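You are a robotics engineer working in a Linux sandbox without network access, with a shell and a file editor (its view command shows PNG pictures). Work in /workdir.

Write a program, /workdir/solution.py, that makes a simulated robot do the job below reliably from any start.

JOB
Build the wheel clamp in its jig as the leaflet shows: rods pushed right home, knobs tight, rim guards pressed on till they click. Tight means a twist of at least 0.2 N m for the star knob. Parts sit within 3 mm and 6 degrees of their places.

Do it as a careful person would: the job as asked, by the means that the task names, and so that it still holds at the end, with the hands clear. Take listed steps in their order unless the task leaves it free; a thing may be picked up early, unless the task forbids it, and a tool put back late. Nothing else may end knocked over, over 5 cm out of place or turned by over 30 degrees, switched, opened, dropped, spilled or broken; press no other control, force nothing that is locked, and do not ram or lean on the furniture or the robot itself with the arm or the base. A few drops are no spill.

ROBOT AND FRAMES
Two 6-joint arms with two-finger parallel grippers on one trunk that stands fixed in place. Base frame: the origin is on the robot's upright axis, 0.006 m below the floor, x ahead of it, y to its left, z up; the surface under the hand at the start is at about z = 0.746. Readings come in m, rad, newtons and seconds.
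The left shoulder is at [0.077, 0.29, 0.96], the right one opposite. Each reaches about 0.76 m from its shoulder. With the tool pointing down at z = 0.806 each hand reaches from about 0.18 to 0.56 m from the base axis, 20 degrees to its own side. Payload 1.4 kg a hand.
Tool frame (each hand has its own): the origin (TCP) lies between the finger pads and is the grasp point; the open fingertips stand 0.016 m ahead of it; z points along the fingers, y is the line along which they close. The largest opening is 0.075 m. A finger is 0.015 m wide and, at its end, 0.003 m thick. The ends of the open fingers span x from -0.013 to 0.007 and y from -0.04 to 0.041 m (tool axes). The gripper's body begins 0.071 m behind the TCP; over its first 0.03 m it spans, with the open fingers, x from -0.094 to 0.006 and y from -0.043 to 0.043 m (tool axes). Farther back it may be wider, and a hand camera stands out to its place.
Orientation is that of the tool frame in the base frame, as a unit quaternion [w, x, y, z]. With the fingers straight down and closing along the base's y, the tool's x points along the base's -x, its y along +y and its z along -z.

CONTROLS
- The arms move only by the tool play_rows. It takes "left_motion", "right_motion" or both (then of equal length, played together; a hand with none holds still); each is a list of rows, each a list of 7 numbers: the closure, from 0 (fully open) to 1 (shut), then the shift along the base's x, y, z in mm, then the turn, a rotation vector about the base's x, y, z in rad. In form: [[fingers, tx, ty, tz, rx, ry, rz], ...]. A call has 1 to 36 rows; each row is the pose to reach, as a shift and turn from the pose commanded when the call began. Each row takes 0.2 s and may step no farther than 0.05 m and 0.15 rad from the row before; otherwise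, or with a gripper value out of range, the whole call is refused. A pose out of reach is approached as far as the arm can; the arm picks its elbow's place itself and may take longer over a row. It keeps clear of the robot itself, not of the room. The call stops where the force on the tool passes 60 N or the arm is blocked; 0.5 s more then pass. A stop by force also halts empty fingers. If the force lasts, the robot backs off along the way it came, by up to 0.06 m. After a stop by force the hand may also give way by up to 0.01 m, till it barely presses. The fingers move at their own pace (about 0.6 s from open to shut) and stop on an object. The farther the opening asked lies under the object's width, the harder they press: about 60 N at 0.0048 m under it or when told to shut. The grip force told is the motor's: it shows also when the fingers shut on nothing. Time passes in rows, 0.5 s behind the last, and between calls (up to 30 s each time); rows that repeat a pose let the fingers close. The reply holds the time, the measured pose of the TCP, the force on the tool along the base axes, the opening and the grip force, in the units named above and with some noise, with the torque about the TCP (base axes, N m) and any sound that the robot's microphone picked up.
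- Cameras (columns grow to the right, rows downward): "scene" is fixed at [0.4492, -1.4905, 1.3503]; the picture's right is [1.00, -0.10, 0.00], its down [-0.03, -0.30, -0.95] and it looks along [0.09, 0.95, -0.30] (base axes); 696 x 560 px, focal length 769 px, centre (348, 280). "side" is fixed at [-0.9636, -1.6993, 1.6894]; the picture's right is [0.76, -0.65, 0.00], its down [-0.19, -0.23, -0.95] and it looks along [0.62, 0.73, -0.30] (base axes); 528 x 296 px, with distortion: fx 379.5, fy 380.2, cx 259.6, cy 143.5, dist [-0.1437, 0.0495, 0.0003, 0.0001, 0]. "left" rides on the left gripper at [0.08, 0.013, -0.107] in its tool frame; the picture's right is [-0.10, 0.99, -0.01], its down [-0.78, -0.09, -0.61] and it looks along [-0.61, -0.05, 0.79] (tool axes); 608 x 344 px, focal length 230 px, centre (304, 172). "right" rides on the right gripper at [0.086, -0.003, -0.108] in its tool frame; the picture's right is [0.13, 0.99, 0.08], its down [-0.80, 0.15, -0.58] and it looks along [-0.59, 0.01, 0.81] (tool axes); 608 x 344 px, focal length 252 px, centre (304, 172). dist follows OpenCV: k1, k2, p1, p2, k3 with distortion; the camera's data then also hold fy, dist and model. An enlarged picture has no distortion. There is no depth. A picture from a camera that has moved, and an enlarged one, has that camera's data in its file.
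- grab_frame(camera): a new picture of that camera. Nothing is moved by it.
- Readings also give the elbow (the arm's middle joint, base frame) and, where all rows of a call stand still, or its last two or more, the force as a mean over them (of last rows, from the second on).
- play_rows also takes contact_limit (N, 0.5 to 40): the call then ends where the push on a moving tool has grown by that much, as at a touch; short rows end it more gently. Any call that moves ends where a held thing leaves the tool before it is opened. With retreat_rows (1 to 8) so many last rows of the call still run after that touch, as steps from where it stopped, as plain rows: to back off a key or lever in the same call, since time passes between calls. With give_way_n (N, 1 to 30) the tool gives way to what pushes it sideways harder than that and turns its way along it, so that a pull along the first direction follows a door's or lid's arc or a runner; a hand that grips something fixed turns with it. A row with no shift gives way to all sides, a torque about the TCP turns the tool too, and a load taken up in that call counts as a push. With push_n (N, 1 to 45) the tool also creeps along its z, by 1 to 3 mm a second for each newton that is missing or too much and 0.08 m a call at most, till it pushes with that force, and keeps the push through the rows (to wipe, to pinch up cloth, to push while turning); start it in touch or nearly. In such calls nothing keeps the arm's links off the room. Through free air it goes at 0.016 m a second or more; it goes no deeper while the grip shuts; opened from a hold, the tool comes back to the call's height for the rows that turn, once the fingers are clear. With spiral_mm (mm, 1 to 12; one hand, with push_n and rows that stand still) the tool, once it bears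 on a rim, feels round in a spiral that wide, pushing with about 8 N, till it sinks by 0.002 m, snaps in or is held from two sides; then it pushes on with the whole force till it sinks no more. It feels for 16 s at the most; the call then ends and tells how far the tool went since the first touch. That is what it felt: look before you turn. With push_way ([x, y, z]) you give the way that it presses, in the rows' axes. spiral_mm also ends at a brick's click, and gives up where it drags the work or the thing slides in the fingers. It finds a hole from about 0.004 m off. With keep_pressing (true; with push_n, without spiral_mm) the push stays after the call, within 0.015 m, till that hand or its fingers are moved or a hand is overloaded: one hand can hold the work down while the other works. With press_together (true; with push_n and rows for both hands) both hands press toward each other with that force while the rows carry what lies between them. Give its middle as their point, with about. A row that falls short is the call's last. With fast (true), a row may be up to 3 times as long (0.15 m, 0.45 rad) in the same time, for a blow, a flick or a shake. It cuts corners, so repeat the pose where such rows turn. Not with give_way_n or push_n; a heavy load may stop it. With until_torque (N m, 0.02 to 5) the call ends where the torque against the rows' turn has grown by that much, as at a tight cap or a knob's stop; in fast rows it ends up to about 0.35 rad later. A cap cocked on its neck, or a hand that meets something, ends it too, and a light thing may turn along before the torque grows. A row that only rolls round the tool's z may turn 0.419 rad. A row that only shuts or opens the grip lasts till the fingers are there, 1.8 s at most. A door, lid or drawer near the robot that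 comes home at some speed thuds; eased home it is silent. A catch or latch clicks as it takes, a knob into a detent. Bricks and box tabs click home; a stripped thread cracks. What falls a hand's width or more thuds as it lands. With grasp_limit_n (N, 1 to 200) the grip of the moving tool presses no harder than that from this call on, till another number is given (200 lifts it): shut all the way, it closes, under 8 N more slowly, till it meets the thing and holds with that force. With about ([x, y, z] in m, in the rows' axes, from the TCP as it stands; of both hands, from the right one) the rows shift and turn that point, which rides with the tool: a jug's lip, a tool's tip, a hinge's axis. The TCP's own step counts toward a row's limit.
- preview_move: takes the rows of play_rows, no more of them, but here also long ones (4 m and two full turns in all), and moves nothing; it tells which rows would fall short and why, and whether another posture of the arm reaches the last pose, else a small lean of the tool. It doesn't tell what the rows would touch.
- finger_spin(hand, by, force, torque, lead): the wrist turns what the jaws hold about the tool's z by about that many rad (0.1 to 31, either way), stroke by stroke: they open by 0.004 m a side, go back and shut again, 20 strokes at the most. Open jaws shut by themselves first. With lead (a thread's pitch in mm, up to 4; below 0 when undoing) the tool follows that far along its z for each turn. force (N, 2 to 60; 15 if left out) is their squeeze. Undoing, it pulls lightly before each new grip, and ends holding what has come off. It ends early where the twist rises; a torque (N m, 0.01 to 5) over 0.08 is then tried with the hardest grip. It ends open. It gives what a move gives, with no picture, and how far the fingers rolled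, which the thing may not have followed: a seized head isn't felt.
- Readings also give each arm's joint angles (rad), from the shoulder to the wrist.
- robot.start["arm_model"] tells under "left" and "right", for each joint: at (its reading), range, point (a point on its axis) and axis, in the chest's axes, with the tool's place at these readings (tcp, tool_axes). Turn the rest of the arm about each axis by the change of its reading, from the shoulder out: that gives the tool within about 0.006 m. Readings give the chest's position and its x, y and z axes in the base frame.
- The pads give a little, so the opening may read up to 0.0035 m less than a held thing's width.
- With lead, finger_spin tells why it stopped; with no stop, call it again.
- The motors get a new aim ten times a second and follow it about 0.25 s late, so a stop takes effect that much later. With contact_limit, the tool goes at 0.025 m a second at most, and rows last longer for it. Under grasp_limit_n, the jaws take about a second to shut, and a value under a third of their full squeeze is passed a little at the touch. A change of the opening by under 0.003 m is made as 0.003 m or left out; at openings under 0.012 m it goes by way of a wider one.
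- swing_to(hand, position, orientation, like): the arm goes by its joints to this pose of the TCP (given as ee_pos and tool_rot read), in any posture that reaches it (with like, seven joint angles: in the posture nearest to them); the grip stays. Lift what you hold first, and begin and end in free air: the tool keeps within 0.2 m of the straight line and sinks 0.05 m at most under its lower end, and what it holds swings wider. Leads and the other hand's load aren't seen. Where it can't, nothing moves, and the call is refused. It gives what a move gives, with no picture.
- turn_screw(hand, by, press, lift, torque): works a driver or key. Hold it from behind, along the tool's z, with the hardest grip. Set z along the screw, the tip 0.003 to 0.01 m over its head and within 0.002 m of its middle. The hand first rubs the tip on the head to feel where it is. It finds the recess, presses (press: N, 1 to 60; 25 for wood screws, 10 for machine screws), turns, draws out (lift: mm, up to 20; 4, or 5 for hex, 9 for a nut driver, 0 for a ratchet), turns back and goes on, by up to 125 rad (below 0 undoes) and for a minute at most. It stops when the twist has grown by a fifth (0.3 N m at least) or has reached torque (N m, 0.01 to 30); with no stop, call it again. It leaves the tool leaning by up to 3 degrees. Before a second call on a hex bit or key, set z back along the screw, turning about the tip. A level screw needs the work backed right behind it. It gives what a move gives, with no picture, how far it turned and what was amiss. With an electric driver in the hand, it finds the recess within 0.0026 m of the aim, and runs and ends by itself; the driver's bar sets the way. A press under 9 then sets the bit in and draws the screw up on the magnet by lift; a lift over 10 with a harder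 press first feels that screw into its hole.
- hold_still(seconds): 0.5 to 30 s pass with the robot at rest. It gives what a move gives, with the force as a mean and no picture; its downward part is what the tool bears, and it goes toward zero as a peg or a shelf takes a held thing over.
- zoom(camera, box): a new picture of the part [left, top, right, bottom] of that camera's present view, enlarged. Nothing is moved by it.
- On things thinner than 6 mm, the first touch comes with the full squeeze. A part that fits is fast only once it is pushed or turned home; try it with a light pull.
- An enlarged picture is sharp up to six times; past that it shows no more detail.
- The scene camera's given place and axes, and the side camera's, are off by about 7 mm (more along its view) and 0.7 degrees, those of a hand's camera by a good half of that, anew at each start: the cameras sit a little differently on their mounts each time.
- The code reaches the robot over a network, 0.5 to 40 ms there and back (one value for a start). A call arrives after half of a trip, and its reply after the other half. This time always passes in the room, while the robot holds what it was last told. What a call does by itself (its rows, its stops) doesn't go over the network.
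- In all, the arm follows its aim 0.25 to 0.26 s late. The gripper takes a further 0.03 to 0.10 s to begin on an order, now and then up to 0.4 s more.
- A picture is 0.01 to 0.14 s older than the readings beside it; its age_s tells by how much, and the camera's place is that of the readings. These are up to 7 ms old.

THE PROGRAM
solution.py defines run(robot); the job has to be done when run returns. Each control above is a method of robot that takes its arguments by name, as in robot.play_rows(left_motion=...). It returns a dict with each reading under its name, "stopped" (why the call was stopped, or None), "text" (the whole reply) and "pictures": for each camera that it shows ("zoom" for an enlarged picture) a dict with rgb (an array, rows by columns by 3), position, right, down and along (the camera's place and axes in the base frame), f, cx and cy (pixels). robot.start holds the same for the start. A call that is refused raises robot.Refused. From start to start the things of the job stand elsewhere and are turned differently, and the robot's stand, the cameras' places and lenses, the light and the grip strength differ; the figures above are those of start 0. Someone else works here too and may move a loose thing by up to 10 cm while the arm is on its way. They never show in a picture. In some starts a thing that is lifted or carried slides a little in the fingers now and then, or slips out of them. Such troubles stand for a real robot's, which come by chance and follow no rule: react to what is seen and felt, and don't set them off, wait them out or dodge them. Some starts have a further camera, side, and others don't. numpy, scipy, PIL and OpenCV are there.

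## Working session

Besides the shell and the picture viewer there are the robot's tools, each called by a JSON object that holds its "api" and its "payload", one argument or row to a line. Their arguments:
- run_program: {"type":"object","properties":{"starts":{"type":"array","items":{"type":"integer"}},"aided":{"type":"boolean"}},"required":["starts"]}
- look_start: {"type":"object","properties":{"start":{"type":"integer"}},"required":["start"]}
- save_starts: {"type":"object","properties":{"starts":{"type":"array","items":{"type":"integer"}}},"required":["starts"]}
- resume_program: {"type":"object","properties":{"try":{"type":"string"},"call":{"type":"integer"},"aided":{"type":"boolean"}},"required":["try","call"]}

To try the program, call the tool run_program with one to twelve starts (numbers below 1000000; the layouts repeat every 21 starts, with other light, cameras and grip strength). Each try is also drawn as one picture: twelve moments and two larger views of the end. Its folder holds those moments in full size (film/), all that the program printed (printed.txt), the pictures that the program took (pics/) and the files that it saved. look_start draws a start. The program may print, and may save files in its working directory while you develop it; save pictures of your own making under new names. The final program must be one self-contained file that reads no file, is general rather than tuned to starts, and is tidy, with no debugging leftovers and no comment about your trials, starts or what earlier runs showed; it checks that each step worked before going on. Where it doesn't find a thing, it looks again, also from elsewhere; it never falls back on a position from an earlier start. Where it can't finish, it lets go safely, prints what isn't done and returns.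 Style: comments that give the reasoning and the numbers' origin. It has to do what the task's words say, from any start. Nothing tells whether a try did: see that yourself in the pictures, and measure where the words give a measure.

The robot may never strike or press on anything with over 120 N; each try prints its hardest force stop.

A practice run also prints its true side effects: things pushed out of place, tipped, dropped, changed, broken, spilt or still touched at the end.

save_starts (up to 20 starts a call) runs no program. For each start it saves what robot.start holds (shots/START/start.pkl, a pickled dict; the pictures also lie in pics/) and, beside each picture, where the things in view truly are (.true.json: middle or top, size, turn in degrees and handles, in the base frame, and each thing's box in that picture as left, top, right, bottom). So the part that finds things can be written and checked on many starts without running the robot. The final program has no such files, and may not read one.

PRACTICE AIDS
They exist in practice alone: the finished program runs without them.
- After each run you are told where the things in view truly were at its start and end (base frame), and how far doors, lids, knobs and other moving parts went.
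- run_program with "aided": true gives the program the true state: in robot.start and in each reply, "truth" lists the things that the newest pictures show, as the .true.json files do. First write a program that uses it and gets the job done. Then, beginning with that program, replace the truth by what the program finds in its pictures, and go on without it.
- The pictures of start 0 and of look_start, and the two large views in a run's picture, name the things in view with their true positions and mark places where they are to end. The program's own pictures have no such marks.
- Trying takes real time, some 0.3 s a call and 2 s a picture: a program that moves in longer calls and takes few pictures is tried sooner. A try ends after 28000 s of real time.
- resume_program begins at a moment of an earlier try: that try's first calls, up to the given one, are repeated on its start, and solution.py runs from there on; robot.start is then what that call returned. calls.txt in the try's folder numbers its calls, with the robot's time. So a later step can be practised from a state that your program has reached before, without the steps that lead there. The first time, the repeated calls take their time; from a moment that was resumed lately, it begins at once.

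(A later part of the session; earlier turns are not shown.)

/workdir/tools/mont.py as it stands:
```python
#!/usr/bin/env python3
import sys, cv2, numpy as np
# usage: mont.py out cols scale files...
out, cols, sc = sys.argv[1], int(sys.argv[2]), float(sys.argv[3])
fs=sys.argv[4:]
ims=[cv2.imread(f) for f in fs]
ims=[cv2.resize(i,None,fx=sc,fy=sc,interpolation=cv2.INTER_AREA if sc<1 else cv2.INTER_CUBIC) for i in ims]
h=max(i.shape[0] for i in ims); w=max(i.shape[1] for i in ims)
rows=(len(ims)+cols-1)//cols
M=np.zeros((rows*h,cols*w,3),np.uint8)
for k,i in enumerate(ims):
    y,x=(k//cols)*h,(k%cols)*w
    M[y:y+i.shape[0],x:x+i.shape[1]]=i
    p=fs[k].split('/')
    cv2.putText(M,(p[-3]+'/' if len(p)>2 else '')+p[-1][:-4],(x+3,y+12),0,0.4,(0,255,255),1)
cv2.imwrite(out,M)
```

```bash
cd /workdir && awk '$1+0>=1405 && $1+0<=1503' runs/060_start69/calls.txt | cut -c1-170 | head -110
```

```text
1405 2218.3 s play_rows
1406 2219.2 s play_rows
1407 2220.1 s play_rows
1408 2221.1 s play_rows
1409 2222.0 s play_rows
1410 2223.1 s play_rows
1411 2224.1 s play_rows
1412 2225.8 s play_rows
1413 2227.1 s play_rows
1414 2228.4 s play_rows
1415 2229.7 s play_rows
1416 2231.0 s play_rows
1417 2232.3 s play_rows
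1418 2233.2 s play_rows
1419 2235.1 s play_rows
1420 2241.7 s play_rows
1421 2243.2 s play_rows
1422 2243.3 s zoom
1423 2246.1 s play_rows
1424 2246.1 s zoom
1425 2250.8 s play_rows
1426 2250.8 s zoom
1427 2251.6 s play_rows
1428 2253.5 s play_rows
1429 2256.5 s play_rows
1430 2256.5 s zoom
1431 2259.3 s play_rows
1432 2259.3 s zoom
1433 2264.8 s play_rows
1434 2264.8 s zoom
1435 2271.7 s play_rows
1436 2275.8 s play_rows
1437 2275.8 s zoom
1438 2281.3 s play_rows
1439 2281.3 s zoom
1440 2286.0 s play_rows
1441 2286.0 s zoom
1442 2289.8 s play_rows
1443 2289.8 s zoom
1444 2295.6 s play_rows
1445 2297.5 s play_rows
1446 2297.5 s grab_frame
1447 2299.9 s play_rows
1448 2299.9 s grab_frame
1449 2302.2 s play_rows
1450 2302.2 s grab_frame
1451 2304.2 s play_rows
1452 2304.2 s grab_frame
1453 2306.5 s play_rows
1454 2306.5 s grab_frame
1455 2308.8 s play_rows
1456 2308.8 s grab_frame
1457 2311.3 s play_rows
1458 2311.3 s grab_frame
1459 2313.7 s play_rows
1460 2313.7 s grab_frame
1461 2316.1 s play_rows
1462 2316.1 s grab_frame
1463 2318.4 s play_rows
1464 2318.4 s grab_frame
1465 2320.9 s play_rows
1466 2320.9 s grab_frame
1467 2323.3 s play_rows
1468 2323.3 s grab_frame
1469 2326.4 s play_rows
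1470 2326.4 s grab_frame
1471 2330.0 s play_rows
1472 2331.9 s play_rows
1473 2331.9 s grab_frame
1474 2334.2 s play_rows
1475 2334.2 s grab_frame
1476 2336.6 s play_rows
1477 2336.6 s grab_frame
1478 2338.5 s play_rows
1479 2338.5 s grab_frame
1480 2340.8 s play_rows
1481 2340.8 s grab_frame
1482 2343.2 s play_rows
1483 2343.2 s grab_frame
1484 2345.5 s play_rows
1485 2345.5 s grab_frame
1486 2347.9 s play_rows
1487 2347.9 s grab_frame
1488 2350.2 s play_rows
1489 2350.2 s grab_frame
1490 2352.5 s play_rows
1491 2352.6 s grab_frame
1492 2354.9 s play_rows
1493 2354.9 s grab_frame
1494 2357.3 s play_rows
1495 2357.3 s grab_frame
1496 2360.5 s play_rows
1497 2360.5 s grab_frame
1498 2363.3 s play_rows
1499 2363.3 s zoom
1500 2368.8 s play_rows
1501 2368.8 s zoom
1502 2375.4 s play_rows
1503 2378.2 s play_rows
```

```bash
cd /workdir && cat src/85_*.py src/95_*.py
```

```text
# ---------------------------------------------------------------------------------------------
# Handling. Every grip and every approach is measured again by the hand's camera from close by,
# because only things seen in one picture are known against each other to tenths of a mm.
# ---------------------------------------------------------------------------------------------

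def check_grip(arm):
    """The thinnest thing that is ever held is a stud of 6 mm."""
    if arm.gap < 2.5:
        thing, arm.load = arm.load, None
        raise Lost(thing, 'is not between the fingers')


def fit_hold(bench, arm, view, askew=False):
    """Measure how the load sits in the fingers. It can only slide and turn between the pads,
    unless it was taken askew. It seldom does, so a fit that has it so must be clearly the better one."""
    def fit_near(guess):
        starts = [found for trial in trials for found in slide(shape, turned(guess, trial * DEG, pad), view, 10, 2, others)]
        starts = [(guess, 0), (guess, 2)] + [(T, 2) for _, T in sorted(starts, key=rating)[-3:]]
        return max((refine(shape, T, [view], prior, others, level, guess, far_bias=2.5) for T, level in starts),
                   key=lambda fit: fit.score - 0.02 * min(np.abs(apply(fit.T - guess, shape.corners)).max(), 4))

    check_grip(arm)
    if arm.load.name == 'guide rod':
        return
    shape, tool = arm.load.shape, arm.tool
    across = max(arm.hold[:3, 1:3].T, key=lambda axis: abs(axis[1]))  # of a bracket, from pad to pad
    askew = askew or arm.load.name in POCKET_Y and abs(across[1]) < math.cos(4 * DEG)
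    believed, pad = tool @ arm.hold, apply(tool, PAD)
    others = bench.hulls(arm.load, pad)
    shift, turn = ((4, 4, 4), (20, 10, 20)) if askew else ((3, 0.3, 3), (0.7, 6, 0.7))
    prior = spread(shift, np.array(turn) * DEG, tool[:3, :3], pad - believed[:3, 3])
    trials = [a * tool[:3, 1] for a in range(-24, 25, 4)] + [a * EZ for a in range(-32, 33, 4) if askew]
    fit = fit_near(believed)
    if askew and arm.load.name in POCKET_Y:
        squared = turned(arm.hold, arc(across, np.sign(across[1]) * EY), PAD)
        fit = max(fit, fit_near(tool @ shifted(squared, -squared[1, 3] * EY)), key=lambda fit: fit.score)
    if arm.load.name == 'star knob' and fit.score < 1.5 * FOUND:
        fit = max(fit, fit_near(believed @ spin(2, 30 * DEG)), key=lambda fit: fit.score)
    if fit.score < 1.2 * FOUND:
        sunk = max((fit_near(shifted(believed, -drop * EZ)) for drop in (6, 12, 18)), key=lambda fit: fit.score)
        fit = sunk if sunk.score > fit.score + 0.1 else fit
    view.log['fits'].append((arm.load.name, fit.T))  #D
    P('  hold %.2f' % fit.score, fit.count, tw(lever(PAD - arm.hold[:3, 3]) @ twist_to(arm.hold, inv(tool) @ fit.T)), 'gap %.1f' % arm.gap)  #D
    if fit.score > FOUND:
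        arm.hold = inv(tool) @ fit.T
    arm.load.T = tool @ arm.hold


def grasp(bench, move):
    """Close the fingers on a thing as planned. False if it lies otherwise than the plan assumed."""
    arm, thing = move.arm, move.thing
    grip, thing.origin = inv(thing.T) @ move.pick, Place(thing.T)
    bench.park(bench.other(arm))
    arm.opening = move.gap
    hover = shifted(move.pick, HOVER * way_out(move.pick))
    bench.travel(arm, hover)
    view = arm.look(thing.corners, 17)
    found = locate(bench, thing, [view], 14)
    if found and thing.name == 'guide rod':
        # From above neither its ends nor its height show, and taken off centre it would droop.
        found = inspect_rod(bench, thing, [arm], [view])
    if not found:
        raise Lost(thing, 'is gone from its place')
    change = twist_to(move.pick, thing.T @ grip)
    if norm(change[:2]) > 7 or abs(change[2]) > 6 or norm(change[3:]) > 6 * DEG:
        return False
    if thing.name == 'guide rod':
        bench.travel(arm, hover)
    for height in (14,) if move.drags else (14, 0):
        arm.settle(shifted(thing.T @ grip, height * way_out(move.pick)))
        locate(bench, thing, [arm.look(thing.corners, 8)], 4)
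    arm.settle(thing.T @ grip)
    if move.drags:
        return True
    if move.rough and thing.name == 'guide rod':
        # Nearly shut, leaning fingers can go deeper before one of them meets the table.
        arm.set_gap(2 * ROD_RADIUS * bench.scale + 2)
        lower(arm, arm.tool[2, 3] - 4.5, 4)
    # The full squeeze would shoot a light part out of a poor grip, or before it has settled.
    arm.set_gap(0, 12)
    if not (move.rough and thing.name in SMALL_PARTS or thing.name == 'star knob' and abs(thing.T[2, 2]) < 0.9):
        arm.set_gap(0)
    arm.load, arm.hold, arm.clicked = thing, inv(grip), False
    check_grip(arm)
    return True


def take_up(bench, arm):
    """Lift the load; from under something, by a sidestep that also leaves the hand 3 mm."""
    def room(way):
        shifts = [*np.linspace(way * EZ, way, 4), *np.linspace(way, way + HOVER * EZ, 5)]
        return min(bench.leeway(arm, np.array([shifted(arm.tool, shift) for shift in shifts])).min(), 3)

    ways = ways_from_under(bench, arm.load) if pinned(bench, arm.load) else []
    if ways:
        way = max(ways, key=room)
        arm.shift(way * EZ, 6)
        arm.shift(way * [1, 1, 0], 6)
    arm.shift(HOVER * upwards(arm.tool), 8)


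def lower(arm, height, lag=7.0):
    """Go down till the tool is at this height or trails its aim by `lag` mm, which takes about as
    many newtons, but five times that close to the shoulder; friction alone accounts for up to 4 mm
    or 8 N. Returns how far it is left above."""
    while True:
        above, behind = arm.tool[2, 3] - height, arm.reading[2, 3] - arm.aim[2, 3]
        P('    lower above %.1f behind %.1f' % (above, behind), arm.force, (arm.reading - arm.aim)[:2, 3])  #D
        if above < 0.3 or max(behind, arm.force[2] - 8) > lag:
            return above
        arm.shift(-min(max(above, 1.5), lag + 1.5 - behind) * EZ, 4)


def let_go(arm, gap):
    arm.load = None
    arm.set_gap(gap)
    arm.shift(HOVER * way_out(arm.tool), 8)


def present_grip(arm):
    """The pads give, so a part is about 2 mm wider than the opening reads."""
    return Grips([(0, arm.gap + 2, [inv(arm.hold)])])


def way_to_hold(bench, arm, place):
    """The best tool pose that has the load at a place, as it is now held, and the opening there."""
    tools, costs, gaps = best_tools(bench, arm, arm.load, place, present_grip(arm))
    if costs[0] == np.inf:
        raise Trouble(f'the {arm.load.name} cannot be put down as it is held')
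    return tools[0], gaps[0]


def carry(bench, arm, place, shift):
    """Take the load to a place but for `shift`, and see there whether it has slid. Returns the
    tool's pose for the load being at the place, and how wide the fingers may open there."""
    bench.travel(arm, shifted(way_to_hold(bench, arm, place)[0], shift))
    fit_hold(bench, arm, arm.look(arm.load.corners, 12))
    tool, gap = way_to_hold(bench, arm, place)
    if norm(twist_to(arm.tool, tool)[3:]) > 6 * DEG:
        bench.travel(arm, shifted(tool, shift))
    return tool, gap


def easiest_place(bench, arm, waiting=None):
    """Where the load is best laid as it is now held, so that it is easy to take again."""
    thing = arm.load
    costs = [(best_tools(bench, arm, thing, place, present_grip(arm))[1][0] + norm((place.T - thing.T)[:3, 3]) / 200, place)
             for place in free_places(bench, thing, thing.kind.rests, waiting)]
    costs = [(cost + cost_when_due(bench, thing, place.T), place)
             for cost, place in sorted(costs, key=rating)[:12]]
    return min([(TOO_TIGHT, thing.origin)] + costs, key=rating)[1]


def put_down(bench, arm, place):
    thing = arm.load
    tool, gap = carry(bench, arm, place, 20 * EZ)
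    arm.settle(shifted(tool, 7 * EZ), 1.5, 2, 3)
    lower(arm, tool[2, 3] - 3, 4.5)
    thing.T = shifted(place.T, (thing.middle - apply(place.T, thing.kind.middle)) * [1, 1, 0])
    let_go(arm, gap)
    if thing.name in POCKET_Y and any(place.leans):
        # Onto which face a bracket has tipped shows only in pictures from several sides.
        bench.things.remove(thing)
        return seek(bench, thing.kind, thing.middle)
    # Whether a rod has stayed shows only from the side, and is seen to when it is taken again.
    if thing.name != 'guide rod' and not locate(bench, thing, [arm.look(thing.corners, 20)], 18, fresh=True):
        raise Lost(thing, 'did not stay where it was put')


def drag(bench, move):
    """Slide a thing that lies between the open fingers."""
    arm, thing, way = move.arm, move.thing, -move.place.way[0]
    P('DRAG', way)  #D
    if thing.name == 'guide rod':
        # The fingers go as low as they can and only cage it: shut, they would ride up on it.
        lower(arm, bench.table + 19, 4)
        arm.push(shifted(arm.tool, 1.5 * EZ), 0 * EZ)
        arm.set_gap(2 * ROD_RADIUS * bench.scale + 1)
    else:
        arm.set_gap(0, 8)
    end = shifted(arm.tool, way)
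    arm.shift(way, 6)
    arm.settle(end, 3, 3, square=5 * DEG)
    P('  dragged', arm.gap, arm.force); arm.look(thing.corners, 20)  #D
    thing.T = shifted(thing.T, way)
    # The upper finger has to come well off a knob's top, or it would pull the knob over.
    let_go(arm, 44 if thing.name == 'star knob' else move.gap)
    if not locate(bench, thing, [arm.look(thing.corners, 20)], 18, fresh=True):
        raise Lost(thing, 'did not follow the fingers')


def perform(bench, move, waiting=None):
    """Carry out a move. True if it leaves the part in the hand, ready for its seat."""
    arm = move.arm
    P('move', move.thing.name, move.thing.middle.round(), arm.side, '%.1f' % move.cost, '%.0f' % (angle(move.pick[:3, 2], -EZ) / DEG), *(('%.0f' % (angle(move.put[:3, 2], -EZ) / DEG), 'to', getattr(move.place, 'label', move.place.T[:3, 3].round())) if move.place else ['ROUGH']))  #D
    if not grasp(bench, move):
        return False
    if move.drags:
        return drag(bench, move)
    take_up(bench, arm)
    fit_hold(bench, arm, arm.look(move.thing.corners, 12), askew=move.rough)
    if not isinstance(move.place, Seat):
        put_down(bench, arm, move.place or easiest_place(bench, arm, waiting))
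    return arm.load is not None


def make_room(bench, move):
    """Lay aside a part that stands in the way of a move, or one that is in its way in turn.
    False if there is none."""
    blocker = move.blocker(bench)
    if blocker:
        move.thing.waiting = True
        try:
            aside = plan(bench, [blocker], waiting=move)
            if not make_room(bench, aside):
                perform(bench, aside, move)
        finally:
            move.thing.waiting = False
    return blocker is not None


def bring(bench, seat):
    """Get a part for this seat into a hand, held so that it can be built in."""
    for _ in range(12):
        move = plan(bench, [thing for thing in bench.things if thing.loose and thing.name == seat.name], seat)
        if not make_room(bench, move) and perform(bench, move):
            return move.arm
    raise Trouble(f'no {seat.name} could be brought')


def see_host(bench, seat, view, host=None):
    """How the thing that takes this seat's part appears shifted in a view, as a transform. Where a
    guard covers its claw's tip, or leaves few of its edges in sight, the claw's bracket serves."""
    host, spot = host or (seat.host.thing if seat.host else bench.jig), seat.T[:3, 3]
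    others = bench.hulls(host, host.middle)
    prior = spread(1.5, 0.3 * DEG, pivot=spot - host.T[:3, 3])
    starts = [host.T] + [T for _, T in slide(host.shape, host.T, view, 6, 1, others, 2)]
    fit = max((refine(host.shape, T, [view], prior, others, believed=host.T) for T in starts), key=lambda fit: fit.score)
    if host.name == 'clamp claw' and (seat.thing or fit.count < 60 or fit.score < FOUND):
        return see_host(bench, seat, view, host.seat.host.thing)
    view.log['fits'].append((host.name, fit.T))  #D
    P('  host %.2f' % fit.score, fit.count, tw(lever(spot - host.T[:3, 3]) @ twist_to(host.T, fit.T)), host.name[:5])  #D
    return fit.T @ inv(host.T) if fit.score > FOUND else np.eye(4)


def offer(bench, arm, seat, home, short=0.0):
    """Steer the load by sight to 2.5 mm over the mouth of its seat, and `short` mm from there
    towards the camera. Returns the tool's pose for the load being home."""
    thing = arm.load
    for attempt, height in enumerate([6, 3] + 9 * [2.5]):
        view = arm.look(np.vstack([thing.corners, circle(24) + seat.T[:3, 3]]), 4)
        fit_hold(bench, arm, view)
        goal = see_host(bench, seat, view) @ home
        back = unit((view.eye - goal[:3, 3]) * [1, 1, 0])
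        miss = twist_to(thing.T, shifted(goal, (seat.depth + height) * EZ + short * back))
        P('  miss across %.2f along %.2f' % (np.cross(miss[:3], back)[2], -miss[:3] @ back), tw(miss)[2:])  #D
        sideways = abs(np.cross(miss[:3], back)[2])
        if height < 3 and sideways < 0.45 and norm(miss[:2]) < 1 and abs(miss[2]) < 3 and norm(miss[3:]) < 2 * DEG:
            break
        arm.shift(0.75 * miss, about=thing.T[:3, 3])
        # Friction may keep it from getting any nearer, but a slip in the fingers is worth more tries.
        if attempt > 5 and norm(miss[3:]) < 3 * DEG:
            break
    return goal @ inv(arm.hold)


def insert(bench, arm, seat, enough):
    """Start a round part `enough` mm into its seat. Pictures tell left and right to 0.2 mm but
    distance only to 1 mm, so it lands short and slides on, lightly, till it drops in. Returns the
    tool's height for the part being home, and how wide the fingers may open there."""
    tool, gap = carry(bench, arm, seat, seat.way[0])
    home = tool @ arm.hold
    for short in (1, 0, 2, -1, 0.5, 3, -2):
        tool = offer(bench, arm, seat, home, short)
        ready, mouth = arm.aim, shifted(tool @ arm.hold, seat.depth * EZ)[:3, 3]
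        onward = unit((mouth - (tool @ arm.mount)[:3, 3]) * [1, 1, 0])
        for slide_on, sink in ((0, arm.load.T[2, 3] - mouth[2] + 2), (2, 2), (0.5, 2), (0, 2), (0, 2), (0, 2)):
            arm.shift(slide_on * onward - sink * EZ, 1.5)
            off = arm.load.T[:3, 3] - mouth
            P('  @ %.2f %.2f %.2f' % (np.cross(off, onward)[2], off @ onward, off[2]), 'behind %.1f' % (arm.reading - arm.aim)[2, 3], arm.force)  #D
            if norm(off[:2]) > 4 or off[2] < 1.5 - enough:
                break
        # Once it has caught, leaning fingers jam it sideways; a push straight down frees it, or
        # else one that circles a little.
        for force in [-5.5 * EZ, -7 * EZ, *circle(2, -7, 4)] if off[2] < -1.5 else ():
            arm.push(arm.tool, force)
            off = arm.load.T[:3, 3] - mouth
            P('  @ %.2f %.2f %.2f' % (np.cross(off, onward)[2], off @ onward, off[2]), 'pushed', arm.force)  #D
            if arm.clicked or off[2] < -enough and norm(off[:2]) < 7:
                return tool[2, 3], gap
            if norm(off[:2]) > 7:
                break
        P('MISSED')  #D
        arm.shift(twist_to(arm.aim, shifted(ready, 8 * EZ)))
    raise Trouble(f'the {seat.label} does not go on')


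# ---------------------------------------------------------------------------------------------
# The job as a whole, and getting back on track after a slip or a part that someone has moved.
# ---------------------------------------------------------------------------------------------

def free_hands(bench):
    """Take off all force, lift the hands, and lay down whatever they still hold."""
    for arm in bench.arms:
        if arm.lag > 7:
            arm.push(arm.tool, 0 * EZ)
        if arm.load and arm.load.loose:
            with contextlib.suppress(Trouble):
                arm.shift(0.75 * HOVER * upwards(arm.tool))
                fit_hold(bench, arm, arm.look(arm.load.corners, 20))
                put_down(bench, arm, easiest_place(bench, arm))
        if arm.load:
            # As a last resort it is let down onto whatever lies under it.
            arm.load.lost |= arm.load.loose
            with contextlib.suppress(Trouble):
                lower(arm, bench.table, 5)
            let_go(arm, arm.gap + SPARE[0])
        elif arm.tool[2, 3] < bench.table + 130:
            let_go(arm, arm.opening or arm.gap + SPARE[0])


def find_lost(bench):
    for thing in [thing for thing in bench.things if thing.lost]:
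        bench.things.remove(thing)
        if thing.seat:
            thing.seat.thing, thing.seat.firm = None, False
        seek(bench, thing.kind, thing.middle)
    restock(bench)


def fetch_early(bench, tried):
    """For far parts the hand has to come in low, which it can only do while the jig is empty."""
    find_lost(bench)
    for thing in [thing for thing in bench.things if thing.name in SMALL_PARTS] * 6:
        if sum(norm(thing.middle - spot) < 20 for spot in tried) < 6 and cost_when_due(bench, thing, thing.T) > 4:
            tried.append(thing.middle)
            move = plan(bench, [thing])
            if not make_room(bench, move):
                perform(bench, move)


def build_in(bench, seat):
    place, finish = STEPS[seat.name]
    arm = None
    find_lost(bench)
    if seat.thing is None:
        arm = bring(bench, seat)
        place(bench, arm, seat)
    finish(bench, seat, arm)
    seat.done = True
    ckpt(bench, seat.label)  #D


def review(bench):
    """Pressing on the guards can rock the clamp, so see that both its ends still sit in the jig."""
    for seat in bench.seats:
        if seat.name in ('end bracket', 'sliding bracket') and seen_rise(bench, seat, None) > HOME:
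            seat.done = False
            raise Trouble('the clamp has come up out of its jig')


def persist(tries, step, bench, *arguments):
    """Do a step; if anything at all goes wrong in it, free the hands and begin it again."""
    for attempt in range(tries):
        try:
            if attempt:
                free_hands(bench)
            return step(bench, *arguments)
        except Exception as trouble:
            P('TROUBLE', trouble if isinstance(trouble, Trouble) else traceback.format_exc()); ckpt(bench, 'trouble')  #D
            if attempt == tries - 1:
                raise
            print(f'Trying again: {trouble}')
            bench.mishaps += [arm.tool for arm in bench.arms]


def run(robot):
    bench = Bench(robot)
    try:
        persist(3, calibrate, bench)
        persist(3, take_stock, bench)
        bench.seats = make_seats(bench)
        ckpt(bench, 'stock')  #D
        with contextlib.suppress(Trouble):
            persist(10, fetch_early, bench, [])
        ckpt(bench, 'early')  #D
        for seat in bench.seats:
            persist(8, build_in, bench, seat)
        persist(2, review, bench)
        print('The clamp is built.')
    except Exception as trouble:
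        left = [seat.label for seat in bench.seats if not seat.done] or ['the whole clamp']
        print(f'Stopped: {trouble}. Not done: {", ".join(left)}.')
            free_hands(bench)
    for arm in bench.arms:
        with contextlib.suppress(Trouble, robot.Refused):
            bench.park(arm)
```

```bash
cd /workdir && ls runs/060_start69/pics | grep png | sort -n | awk -F_ '$1>=1440 && $1<=1530' | tr '\n' ' '; echo; awk '$1+0>=1380 && $1+0<=1405' runs/060_start69/calls.txt | cut -c1-170; python3 tools/mont.py v/a.png 3 0.7 runs/060_start69/pics/{1489,1491,1493,1497,1500,1502,1505,1507,1509}_zoom.png; cat runs/060_start69/pics/1489_zoom.json
```

```text
1442_zoom.png 1444_zoom.png 1448_zoom.png 1451_zoom.png 1453_zoom.png 1455_zoom.png 1457_zoom.png 1459_zoom.png 1461_zoom.png 1463_zoom.png 1489_zoom.png 1491_zoom.png 1493_zoom.png 1497_zoom.png 1500_zoom.png 1502_zoom.png 1505_zoom.png 1507_zoom.png 1509_zoom.png 1511_zoom.png 1514_right.png 1516_right.png 1518_right.png 1520_right.png 1522_right.png 1524_right.png 1526_right.png 1528_right.png 1530_right.png 
1380 2192.1 s play_rows
1381 2192.1 s zoom
1382 2198.8 s play_rows
1383 2200.7 s play_rows
1384 2200.7 s zoom
1385 2202.5 s play_rows
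1386 2202.6 s zoom
1387 2203.4 s play_rows
1388 2203.4 s zoom
1389 2204.4 s play_rows
1390 2204.4 s zoom
1391 2205.3 s play_rows
1392 2205.3 s zoom
1393 2206.2 s play_rows
1394 2206.2 s zoom
1395 2207.1 s play_rows
1396 2207.1 s zoom
1397 2208.8 s play_rows
1398 2210.1 s play_rows
1399 2211.4 s play_rows
1400 2212.7 s play_rows
1401 2214.4 s play_rows
1402 2215.3 s play_rows
1403 2216.2 s play_rows
1404 2217.4 s play_rows
1405 2218.3 s play_rows
{"position": [0.3849, -0.1435, 0.8549], "right": [-0.5686, 0.82, -0.0651], "down": [0.04, 0.1066, 0.9935], "along": [0.8216, 0.5623, -0.0934], "f": 720.0, "cx": 256.9, "cy": 351.9, "age_s": 0.038}
```

```bash
cd /workdir && cat src/40_*.py src/50_*.py
```

```text
# ---------------------------------------------------------------------------------------------
# The arms. Link lengths and joint ranges are those of robot.start["arm_model"], put into a
# closed form: a turn about the upright, three pitch joints, a sideways joint and a roll.
# ---------------------------------------------------------------------------------------------

ARM_BASE = {'left': (60, 300, 960), 'right': (60, -300, 960)}
SHOULDER, UPPER_ARM, FOREARM, WRIST_LINK, ELBOW_BEND = 20, 264, 252.2, 73.8, 0.2398
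TOOL = at(44, 0, 166.6)  # the tool frame, seen from the middle of the wrist
# The elbow is kept a little short of straight, where it could flip over.
JOINT_LOW = np.array([-1.9, -1.536, ELBOW_BEND + 0.15, -1.536, -1.536, -2.059])
JOINT_HIGH = np.array([1.9, 2.059, 3.054, 1.536, 1.536, 2.059])
WIDEST_GAP = 75
BLOCKED = 25  # N: more than friction alone ever shows
MOST_LAG = 0.31  # rad: a joint that stays 0.37 behind its aim counts as blocked
STIFFNESS = np.array([335, 335, 335, 12, 12, 12])  # N m per rad of lag, by the force readings

# How an arm differs from its readings: joint offsets, sag of each joint per N m of its load, a
# twist of its whole working space and a twist of the camera on its bracket. These are the usual
# values and their spreads; the actual ones are measured at each start.
OFFSETS, SAG, SPACE_TWIST, CAMERA_TWIST = (slice(6 * k, 6 * k + 6) for k in range(4))
USUAL_ERRORS = np.r_[np.zeros(6), np.array([0, 0.03, 0.025, 0.35, 0.4, 0]) * DEG, np.zeros(12)]
ERROR_SPREAD = np.r_[np.array([0.7, 0.7, 0.7, 4, 4, 4, 0.01, 0.02, 0.02, 0.2, 0.4, 0.01]) * DEG,
                     15, 15, 15, np.full(3, 0.6 * DEG), 5, 5, 5, np.full(3, 0.4 * DEG)]
SPACE_MIDDLE = np.array([400, 0, -100])
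# The twist of the space moves no joint by more than this, so it fades as the elbow straightens.
MOST_TWIST = 0.14


class Trouble(Exception):
    """A step did not work out."""


class Lost(Trouble):
    """A part has to be looked for anew."""

    def __init__(self, thing, why):
        super().__init__(f'the {thing.name} {why}')
        thing.lost = True


def links(q):
    """The frames of the six joints and of the tool, seen from the arm's base."""
    q = np.moveaxis(np.asarray(q, float), -1, 0)
    steps = (spin(2, q[0]), at(x=SHOULDER) @ spin(1, q[1]),
             at(z=UPPER_ARM) @ spin(1, q[2] - ELBOW_BEND), at(z=FOREARM) @ spin(1, q[3] + ELBOW_BEND),
             at(z=WRIST_LINK) @ spin(0, q[4]), spin(2, q[5]), TOOL)
    return list(itertools.accumulate(steps, np.matmul))


def joints_for(T):
    """Joint angles for tool poses seen from the arm's base; too far gives a straight elbow."""
    wrist = T @ inv(TOOL)
    turn = np.arctan2(wrist[..., 1, 3], wrist[..., 0, 3])
    M = spin(2, -turn) @ wrist
    pitch = np.arctan2(M[..., 0, 2], M[..., 2, 2]) % (2 * math.pi)
    out = M[..., 0, 3] - SHOULDER - WRIST_LINK * np.sin(pitch)
    up = M[..., 2, 3] - WRIST_LINK * np.cos(pitch)
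    bend = np.arccos(np.clip((out ** 2 + up ** 2 - UPPER_ARM ** 2 - FOREARM ** 2)
                             / (2 * UPPER_ARM * FOREARM), -1, 1))
    lift = np.arctan2(out, up) - np.arctan2(FOREARM * np.sin(bend), UPPER_ARM + FOREARM * np.cos(bend))
    return np.stack([turn, lift, bend + ELBOW_BEND, pitch - lift - bend - ELBOW_BEND,
                     -np.arcsin(np.clip(M[..., 1, 2], -1, 1)),
                     np.arctan2(M[..., 1, 0], M[..., 1, 1])], -1)


def in_range(q, margin):
    """Joint angles, brought `margin` inside their limits. An elbow that has to bend for this does
    so in place, so that the hand comes back a little and does not sink."""
    q = q + np.maximum(JOINT_LOW[2] + margin - q[..., 2:3], 0) * [0, -0.5, 1, -0.5, 0, 0]
    return np.clip(q, JOINT_LOW + margin, JOINT_HIGH - margin)


def joint_twists(frames):
    """The tool's twist for a unit turn of each joint, one joint to a row."""
    points = np.stack([frame[..., :3, 3] for frame in frames], -2)
    axes = np.stack([frame[..., :3, k] for frame, k in zip(frames, (2, 1, 1, 1, 0, 2))], -2)
    return np.concatenate([np.cross(axes, points[..., 6:, :] - points[..., :6, :]), axes], -1)


def joint_errors(q, errors, most_twist=MOST_TWIST):
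    """By how much the joints truly stand off their readings q."""
    frames = links(q)
    points, jacobian = np.stack([frame[..., :3, 3] for frame in frames], -2), joint_twists(frames)
    # Rough weights (kN) of the links behind each joint, taken at their middles.
    weights = 9.8e-3 * np.array([[0], [1.4], [1.0], [0.5], [0.4], [0.7]])
    middles = (points[..., :6, :] + points[..., 1:, :]) / 2
    middles[..., 4:, :] = points[..., 4:6, :] + frames[6][..., None, :3, 2] * [[20], [80]]
    behind = np.triu(np.ones((6, 6)))
    moments = behind @ (weights * middles) - behind @ weights * points[..., :6, :]
    loads = (np.cross(moments, -EZ) * jacobian[..., 3:]).sum(-1)
    twist = errors[SPACE_TWIST] + np.zeros_like(loads)
    twist[..., :3] += np.cross(twist[..., 3:], points[..., 6, :] - SPACE_MIDDLE)
    twisted = np.linalg.solve(jacobian.swapaxes(-1, -2) + 1e-6 * np.eye(6), twist[..., None])[..., 0]
    twisted /= np.maximum(np.abs(twisted).max(-1, keepdims=True) / most_twist, 1)
    return errors[OFFSETS] + errors[SAG] * loads + twisted


def camera_pose(picture):
    axes = np.array([picture['right'], picture['down'], picture['along']]).T
    return pose(nearest_rotation(axes), 1000 * np.array(picture['position']))


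def eased(count):
    """Fractions of a way for about `count` rows at full pace, with a soft start and end."""
    if count <= 1:
        return np.ones(1)
    paces = np.r_[0.35, 0.7, np.ones(math.ceil(max(count - 2, 0))), 0.65, 0.3]
    return np.cumsum(paces) / paces.sum()


class Arm:
    """One arm with its gripper and camera. `reading` and `aim` (the commanded pose) are in the
    robot's own terms; all other poses are true ones, with the arm's errors taken out."""

    def __init__(self, robot, side):
        self.robot, self.side = robot, side
        self.base = at(*ARM_BASE[side])
        self.errors = USUAL_ERRORS.copy()
        self.clicked = False
        self.palette = None  # how its camera shows the mat
        self.load, self.hold = None, None  # the thing in the fingers, and its pose in the tool frame
        self.take(robot.start)
        self.aim, self.opening = self.reading, self.gap
        self.wide = robot.start['pictures'][side]
        self.told_mount = inv(self.reading) @ camera_pose(self.wide)

    def take(self, reply):
        w, x, y, z = reply[self.side + '_tool_rot']
        self.reading = pose(Rotation.from_quat([x, y, z, w]).as_matrix(),
                            1000 * np.array(reply[self.side + '_ee_pos']))
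        self.gap = 1000 * reply[self.side + '_finger_gap']
        self.force = np.array(reply[self.side + '_force'], float)
        self.torque = np.array(reply[self.side + '_ft_torque'], float)
        self.stopped = reply.get('stopped')
        self.short_rows = re.findall(r'\d+', ''.join(re.findall(r'out of reach[^:]*: row ([\d, ]+)', reply.get('text', ''))))
        self.clicked |= any(word in reply.get('text', '') for word in ('click', 'snap'))
        if self.load:
            self.load.T = self.tool @ self.hold

    @property
    def mount(self):
        return inv(nudged(np.eye(4), self.errors[CAMERA_TWIST])) @ self.told_mount

    def posture(self, reading):
        return joints_for(inv(self.base) @ reading)

    @property
    def q(self):
        return self.posture(self.reading)

    @property
    def lag(self):
        return norm((self.aim - self.reading)[:3, 3])

    @property
    def tool(self):
        return self.true_pose(self.reading)

    def true_pose(self, reading, most_twist=MOST_TWIST):
        q = joints_for(inv(self.base) @ reading)
        return self.base @ links(q + joint_errors(q, self.errors, most_twist))[6]

    def joints(self, T, rounds=3):
        """The joint readings at which the tool truly stands at T, and how far (rad) the nearest
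        joint then is from its limit: below zero, T is out of reach."""
        true = joints_for(inv(self.base) @ T)
        q = true - self.errors[OFFSETS]
        for _ in range(rounds):
            q = true - joint_errors(q, self.errors)
        slack = np.minimum(q - JOINT_LOW, JOINT_HIGH - q).min(-1)
        return q, np.min([slack, 3 * (true[..., 2] - ELBOW_BEND - 0.05), self.own_room(q) / 100], 0)

    def own_room(self, q):
        """How much nearer the robot would let the hand come to its own stand and upper arm. It goes
        by the readings and by rough shapes; these match what preview_move tells to some 8 mm."""
        def from_link(points, a, b):
            along = np.clip(((points - a) * (b - a)).sum(-1) / ((b - a) ** 2).sum(-1), 0, 1)
            return np.linalg.norm(points - a - along[..., None] * (b - a), axis=-1)

        balls = np.array([(*self.told_mount[:3, 3] - 17 * EZ, 17), (-46, 0, -181, 33)]
                         + [(x, side * y, z, radius) for side in (-1, 1)
                            for x, y, z, radius in ((0, 38, 4, 12), (-10, 43, -57, 27), (-67, 15, -65, 51))])
        _, shoulder, elbow, *_, tool = (frame[..., None, :3, :] for frame in links(q))
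        points = (tool[..., :3] @ balls[:, :3, None])[..., 0] + tool[..., 3]
        beyond = np.abs(points + self.base[:3, 3] - STAND_Z * EZ) - STAND_HALF - 10 * EZ
        gaps = np.min([np.linalg.norm(np.maximum(beyond, 0), axis=-1), from_link(points, -130 * EZ, shoulder[..., 3]) - 45,
                       from_link(points, shoulder[..., 3], elbow[..., 3]) - 40], 0)
        return (gaps - balls[:, 3]).min(-1) - 8

    def skeleton(self, q):
        """Points from the elbow to the fingers; no part of the arm is over 65 mm from them."""
        frames = [self.base @ frame for frame in links(q)]
        elbow, bend, wrist = (frame[..., :3, 3] for frame in frames[2:5])
        hand = [frames[6][..., :3, :] @ (x, 0, z, 1) for x, z in ((-50, -90), (70, -115), (-20, -35))]
        return np.stack([*np.linspace(elbow, bend, 5), wrist, *hand], -2)

    def hulls(self):
        """Solids round the whole hand, which the other camera cannot see past."""
        wrist = Hull([circle(50, z, 8) - 44 * EX for z in (-220, -90)])
        camera = Hull(apply(self.mount, [rectangle(16, 16, z) for z in (-28, 2)]))
        return [hull.moved(self.tool, 2) for hull in finger_hulls(self.gap) + [wrist, camera]]

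    def play(self, path, trail=math.inf, **options):
        """Play one row for each set of joint readings, in calls so short that no turn in them nears
        180 degrees. After a stop, or a last row that falls short, the robot counts from where it is."""
        closure = float(np.clip(1 - self.opening / WIDEST_GAP, 0, 1))
        aims = self.base @ links(in_range(path, -0.02))[6]
        for first in range(0, len(aims), 30):
            part = aims[first:first + 30]
            rows = [[closure, *twist_to(self.aim, aim).tolist()] for aim in part]
            self.take(self.robot.play_rows(**{self.side + '_motion': rows}, **options))
            self.aim = part[-1]
            lag, short = self.lag, str(len(rows)) in self.short_rows
            if self.stopped or short or lag > trail:
                self.aim = self.reading
                if self.stopped or lag > 12:
                    raise Trouble(f'the {self.side} arm did not get there ({self.stopped or "it fell short"})')

    def follow(self, path, pace=1.0):
        """Move through closely spaced joint readings, at `pace` times 28 mm or 0.1 rad a row."""
        aims = self.base @ links(path)[6]
        steps = [twist_to(a, b) for a, b in zip(aims, aims[1:])]
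        rows = np.cumsum([0] + [max(norm(s[:3]) / 28, norm(s[3:]) / 0.1, joint / 0.1, 1e-6) / pace
                                for s, joint in zip(steps, np.abs(np.diff(path, axis=0)).max(1))])
        path = np.column_stack([np.interp(eased(rows[-1]) * rows[-1], rows, q) for q in path.T])
        self.play(path, trail=25)

    def shift(self, twist, pace=12.0, about=None):
        """Move the aim by a shift (3 numbers) or a twist (6), at `pace` mm a row."""
        twist = np.r_[twist, np.zeros(6 - len(twist))]
        count = max(norm(twist[:3]), 150 * norm(twist[3:])) / pace
        pivot = self.aim[:3, 3] + (0 if about is None else about - self.tool[:3, 3])
        self.play(self.posture([shifted(turned(self.aim, t * twist[3:], pivot), t * twist[:3]) for t in eased(count)]))

    def reading_for(self, T):
        """Only the joints' limits count here: how near it may come to itself is the robot's affair."""
        q, slack = self.joints(T)
        if slack < min(-0.04, self.own_room(q) / 100):
            raise Trouble(f"out of the {self.side} arm's reach")
        return self.base @ links(q)[6]

    def settle(self, T, within=1.0, rise=1.5, tries=3, point=(0, 0, 0), square=1.2 * DEG):
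        """Correct the aim till the tool is at T, and with it a point that rides on it: `within` mm
        sideways and `rise` mm in height. Each move errs anew by some 0.5 mm, so later ones count less."""
        wanted = self.reading_for(T) @ at(*point)
        for attempt in range(tries):
            miss = twist_to(self.reading @ at(*point), wanted)
            if norm(miss[3:]) < square:
                if norm(miss[:2]) < within and abs(miss[2]) < rise:
                    return
                miss[3:] /= 3
            self.shift(miss * (0.95 if attempt == 0 or norm(miss[:3]) > 3 else 0.65), 6, apply(self.tool, point))
            if norm(self.force) > BLOCKED:
                raise Trouble(f'the {self.side} hand has met something')

    def push(self, T, force, torque=(0, 0, 0), rows=4):
        """Aim so that the pads, if the tool is held at T, press with this force and torque. Just
        aiming deeper would not do: the wrist is so soft that it only pushes along the fingers.
        What goes beyond the lag that an arm may keep is added for a moment only."""
        q, force = self.joints(T)[0], np.divide(force, 1000)
        twists = joint_twists(links(q))
        lag = twists @ np.r_[force, torque + np.cross(T[:3, :3] @ PAD, force)] / STIFFNESS
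        first, kept = self.posture(self.aim), lag / max(np.abs(lag).max() / MOST_LAG, 1)
        rows = max(rows, math.ceil(np.abs(q + kept - first).sum() / 0.1))
        self.play(np.linspace(first, q + kept, rows + 1)[1:])
        jab = (lag - kept) @ twists
        rows = math.ceil(max(norm(jab[:3]) / 135, norm(jab[3:]) / 0.4))
        try:
            if rows:
                self.play(q + lag + np.outer(np.abs(np.linspace(-1, 1, 2 * rows + 1))[1:], kept - lag), fast=True)
        except Trouble:
            if 'blocked' not in str(self.stopped):
                raise

    def set_gap(self, gap, squeeze=200):
        """Open or shut the fingers; they press with at most `squeeze` N."""
        self.opening = min(gap, WIDEST_GAP)
        self.play(self.posture([self.aim]), grasp_limit_n=squeeze)

    def view(self, picture=None, tool=None):
        """The view that a picture gives, or without one the view to expect from a tool pose."""
        lens = picture or self.wide
        if picture:
            self.reading = camera_pose(picture) @ inv(self.told_mount)
        blockers = [hull.moved(inv(self.mount), 1.2) for hull in finger_hulls(self.gap)]
        view = View(np.asarray(lens['rgb']), lens['f'], lens['cx'], lens['cy'],
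                    (self.tool if tool is None else tool) @ self.mount, blockers)
        view.arm, view.reading = self, self.reading
        return view

    def look(self, points=None, margin=8.0):
        """Take a picture, enlarged so that it just holds the points with `margin` mm round them."""
        if points is None:
            return self.view(self.robot.grab_frame(camera=self.side)['pictures'][self.side])
        wide = self.view()
        pixels = np.clip(wide.project(points) + 0.5, 0, wide.size)
        border = margin * wide.f / max(apply(inv(wide.T), points)[:, 2].mean(), 50)
        low, high = pixels.min(0) - border, pixels.max(0) + border
        size = wide.size * np.clip(((high - low) / wide.size).max(), 1 / 6, 1)
        corner = np.clip((low + high - size) / 2, 0, wide.size - size)
        reply = self.robot.zoom(camera=self.side, box=[*corner.tolist(), *(corner + size).tolist()])
        return self.view(reply['pictures']['zoom'])


# ---------------------------------------------------------------------------------------------
# The bench: what stands where, and how a hand gets about without touching it.
# ---------------------------------------------------------------------------------------------

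ROOMY = 21.0  # mm of clearance beyond which more is of no use
UNSEEN = 90.0  # the tallest loose part, a claw, stands under this height even on a plate
SIGHT = 18 * DEG  # the middle of the camera's free sight, from the tool's z towards the fingers


class Bench:
    def __init__(self, robot):
        self.arms = [Arm(robot, 'right'), Arm(robot, 'left')]
        self.scale = 1.0
        self.kinds = make_kinds(self.scale)
        self.things, self.seats = [], []
        self.mishaps = []  # tool poses in which something went wrong, or that could not be got to
        self.jig = None
        self.table = 746.0  # as the task gives it, till it is measured
        self.border = None  # of the mat, as lines
        self.unseen = UNSEEN  # the height up to which unknown things may stand on the bench

    def on_mat(self, points):
        """How far points lie inside the mat's border."""
        return -(points[..., :2] @ self.border[:, :2].T + self.border[:, 2]).max(-1)

    def but(self, thing):
        return [other for other in self.things if other is not thing]

    def hulls(self, without=None, near=None):
        """The solids that may hide something; with `near`, only those within 200 mm of it."""
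        return [hull.moved(thing.T) for thing in self.but(without)
                if near is None or thing.distance(near[None], 0)[0] < 200
                for hull in thing.shape.hulls]

    def clearance(self, tools, balls, things, table=True):
        """For each tool pose, the least distance of the balls that ride on it from the things."""
        centres = (tools[:, :3].transpose(1, 0, 2).reshape(-1, 4)
                   @ np.vstack([balls[:, :3].T, np.ones(len(balls))])).reshape(3, -1)
        radii = np.tile(balls[:, 3], len(tools))
        lows, highs = centres - radii - ROOMY, centres + radii + ROOMY
        free = ROOMY + np.minimum(lows[2] - self.table - self.unseen, 0) * table
        least, most = lows.min(1, initial=np.inf), highs.max(1, initial=-np.inf)
        for thing in things:
            low, high = thing.box
            if (least < high).all() and (most > low).all():
                near = np.flatnonzero((lows[2] < high[2]) & (lows[1] < high[1]) & (highs[1] > low[1])
                                      & (lows[0] < high[0]) & (highs[0] > low[0]))
                gaps = thing.distance(centres[:, near].T, ROOMY + radii[near]) - radii[near]
                free[near] = np.minimum(free[near], gaps)
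        return free.reshape(len(tools), len(balls)).min(1)

    def motor_clearance(self, arm, tools):
        """The same for the wrist's motor, which stands out to one side and does not roll with the hand."""
        wrists = arm.base @ links(arm.posture(tools))[3]
        return self.clearance(wrists, np.array([[-56, 0, WRIST_LINK, 40]]), self.but(arm.load))

    def mishap_costs(self, tools):
        """A cost for poses that are like one in which a step went wrong, so that it is tried otherwise."""
        costs = np.zeros(tools.shape[:-2])
        for T in self.mishaps:
            near = np.linalg.norm((tools - T)[..., :3, 3] / (30, 30, 80), axis=-1) < 1
            costs += 3 * (near & (np.abs(tools - T)[..., :3, :3].max((-1, -2)) < 12 * DEG))
        return costs

    def other(self, arm):
        return self.arms[arm is self.arms[0]]

    def apart(self, arm, q):
        """For each posture, how far the arm stays from the other one."""
        other = self.other(arm).skeleton(self.other(arm).q)
        return np.linalg.norm(arm.skeleton(q)[:, :, None] - other, axis=3).min((1, 2)) - 2 * 65

    def leeway(self, arm, tools):
        """For each tool pose, how far the hand as it is now, and its load, stay from everything."""
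        balls = hand_balls(max(arm.gap, arm.opening), arm.mount)
        if arm.load:
            balls = np.vstack([balls, arm.load.kind.balls(arm.hold)])
        return np.minimum(self.clearance(tools, balls, self.but(arm.load)), self.motor_clearance(arm, tools))

    def route(self, arm, T):
        """Joint readings that take the tool to T, or as near as it gets: up, across and down, as
        low as is safe."""
        first, last = arm.posture(arm.aim), in_range(arm.joints(T)[0], 0)
        ends = arm.true_pose(arm.base @ links([first, last])[6])
        best = (-math.inf, None)
        for height in self.table + np.array([0, 60, 90, 120, 150, 180, 220, 270]):
            for drawn_in in (0, 0.15, 0.35):
                over = ends.copy()
                over[:, 2, 3] = np.maximum(over[:, 2, 3], height)
                over[:, :2, 3] += drawn_in * (arm.base[:2, 3] - over[:, :2, 3])
                stops = [first, *in_range(arm.joints(over)[0], 0.03), last]
                path = np.vstack([np.linspace(a, b, 2 + int(np.abs(b - a).max() / 0.025))
                                  for a, b in zip(stops, stops[1:])])
                tools = arm.true_pose(arm.base @ links(path)[6])
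                free = np.min([self.leeway(arm, tools), self.apart(arm, path), arm.own_room(path) + 8], 0)
                gone = np.cumsum(np.r_[0, np.linalg.norm(np.diff(tools[:, :3, 3], axis=0), axis=1)])
                # The ends may be tight; away from them the path has to gain room, up to 18 mm.
                needed = np.minimum(np.minimum(free[0] + gone / 5, free[-1] + (gone[-1] - gone) / 5) - 2, 18)
                spare = (free - needed).min()
                if spare >= 0:
                    return path
                if spare > best[0] and free.min() > min(free[0], free[-1], 6) - 3:
                    best = (spare, path)
        if best[1] is None:
            self.mishaps += [T, T]
            raise Trouble(f'no free way for the {arm.side} hand')
        return best[1]

    def travel(self, arm, T):
        arm.follow(self.route(arm, T))
        # The aim is only reckoned from the rows, so it drifts. In free air and without a load
        # the lag averages to nothing, so a part of it is put down to that drift each time.
        if not arm.load or arm.lag > 12:
            arm.aim = nudged(arm.aim, 0.4 * twist_to(arm.aim, arm.reading))

    def park(self, arm):
        """Hold a hand high over its own side of the bench, out of the other one's way."""
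        outward = math.copysign(25 * DEG, arm.base[1, 3])
        T = arm.base @ spin(2, outward) @ at(260, 0, 0) @ facing(0, 15 * DEG)
        if norm(twist_to(arm.tool, T)[:3]) > 30:
            self.travel(arm, T)

    def viewpoints(self, arm, point, distances, slopes, rolls=(0,)):
        """Reachable, free tool poses that show a point in the camera's free sight, along lines
        `slopes` degrees from the upright. Returns them with their joint readings."""
        grid = np.array(list(itertools.product(distances, slopes, range(-180, 180, 15), rolls)), float)
        slope, towards, roll = grid[:, 1:].T * DEG
        tools = facing(towards, slope) @ spin(2, roll)
        tools[:, :3, 3] = point - grid[:, :1] * tools[:, :3, 2]
        tools = tools @ spin(1, SIGHT) @ at(*-arm.mount[:3, 3])
        q, slack = arm.joints(tools)
        good = (slack > 0.1) & (tools[:, 0, 3] > 170) & (np.abs(q[:, 0]) < 1.3) & (self.apart(arm, q) > 30)
        good[good] = self.leeway(arm, tools[good]) > 20
        return tools[good], q[good]

    def vantage(self, arm, thing, marks, dislike):
        """The best tool pose from which the camera sees these points of a thing, and its cost."""
        middle = marks.mean(0)
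        tools, q = self.viewpoints(arm, middle, (220, 280, 340, 400), (10, 25, 40, 55, 65), (-75, 0, 75))
        eyes = (tools @ arm.mount)[:, :3, 3]
        costs = (np.linalg.norm(eyes - middle, axis=1) / 150 + np.abs(q[:, 4:]).sum(1) + dislike(unit(eyes - middle))
                 + np.linalg.norm(tools[:, :3, 3] - arm.tool[:3, 3], axis=1) / 500 + self.mishap_costs(tools))
        hulls = self.hulls(thing, middle) + self.other(arm).hulls()
        best = (math.inf, None)
        for k in np.argsort(costs):
            if costs[k] < best[0]:
                best = min(best, (costs[k] + 8 * hidden(eyes[k], marks, hulls).mean(), tools[k]), key=rating)
        return best

    def face(self, thing, marks, dislike, arms=None):
        """Bring whichever camera does it best into sight of these points, and return its arm.
        `dislike` gives a cost for each direction from the points to the camera."""
        cost, T, arm = min(((*self.vantage(arm, thing, marks, dislike), arm) for arm in arms or self.arms), key=rating)
        if T is None:
            raise Trouble('no camera can get near enough')
        if not arms:
            self.park(self.other(arm))
        self.travel(arm, T)
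        return arm
```

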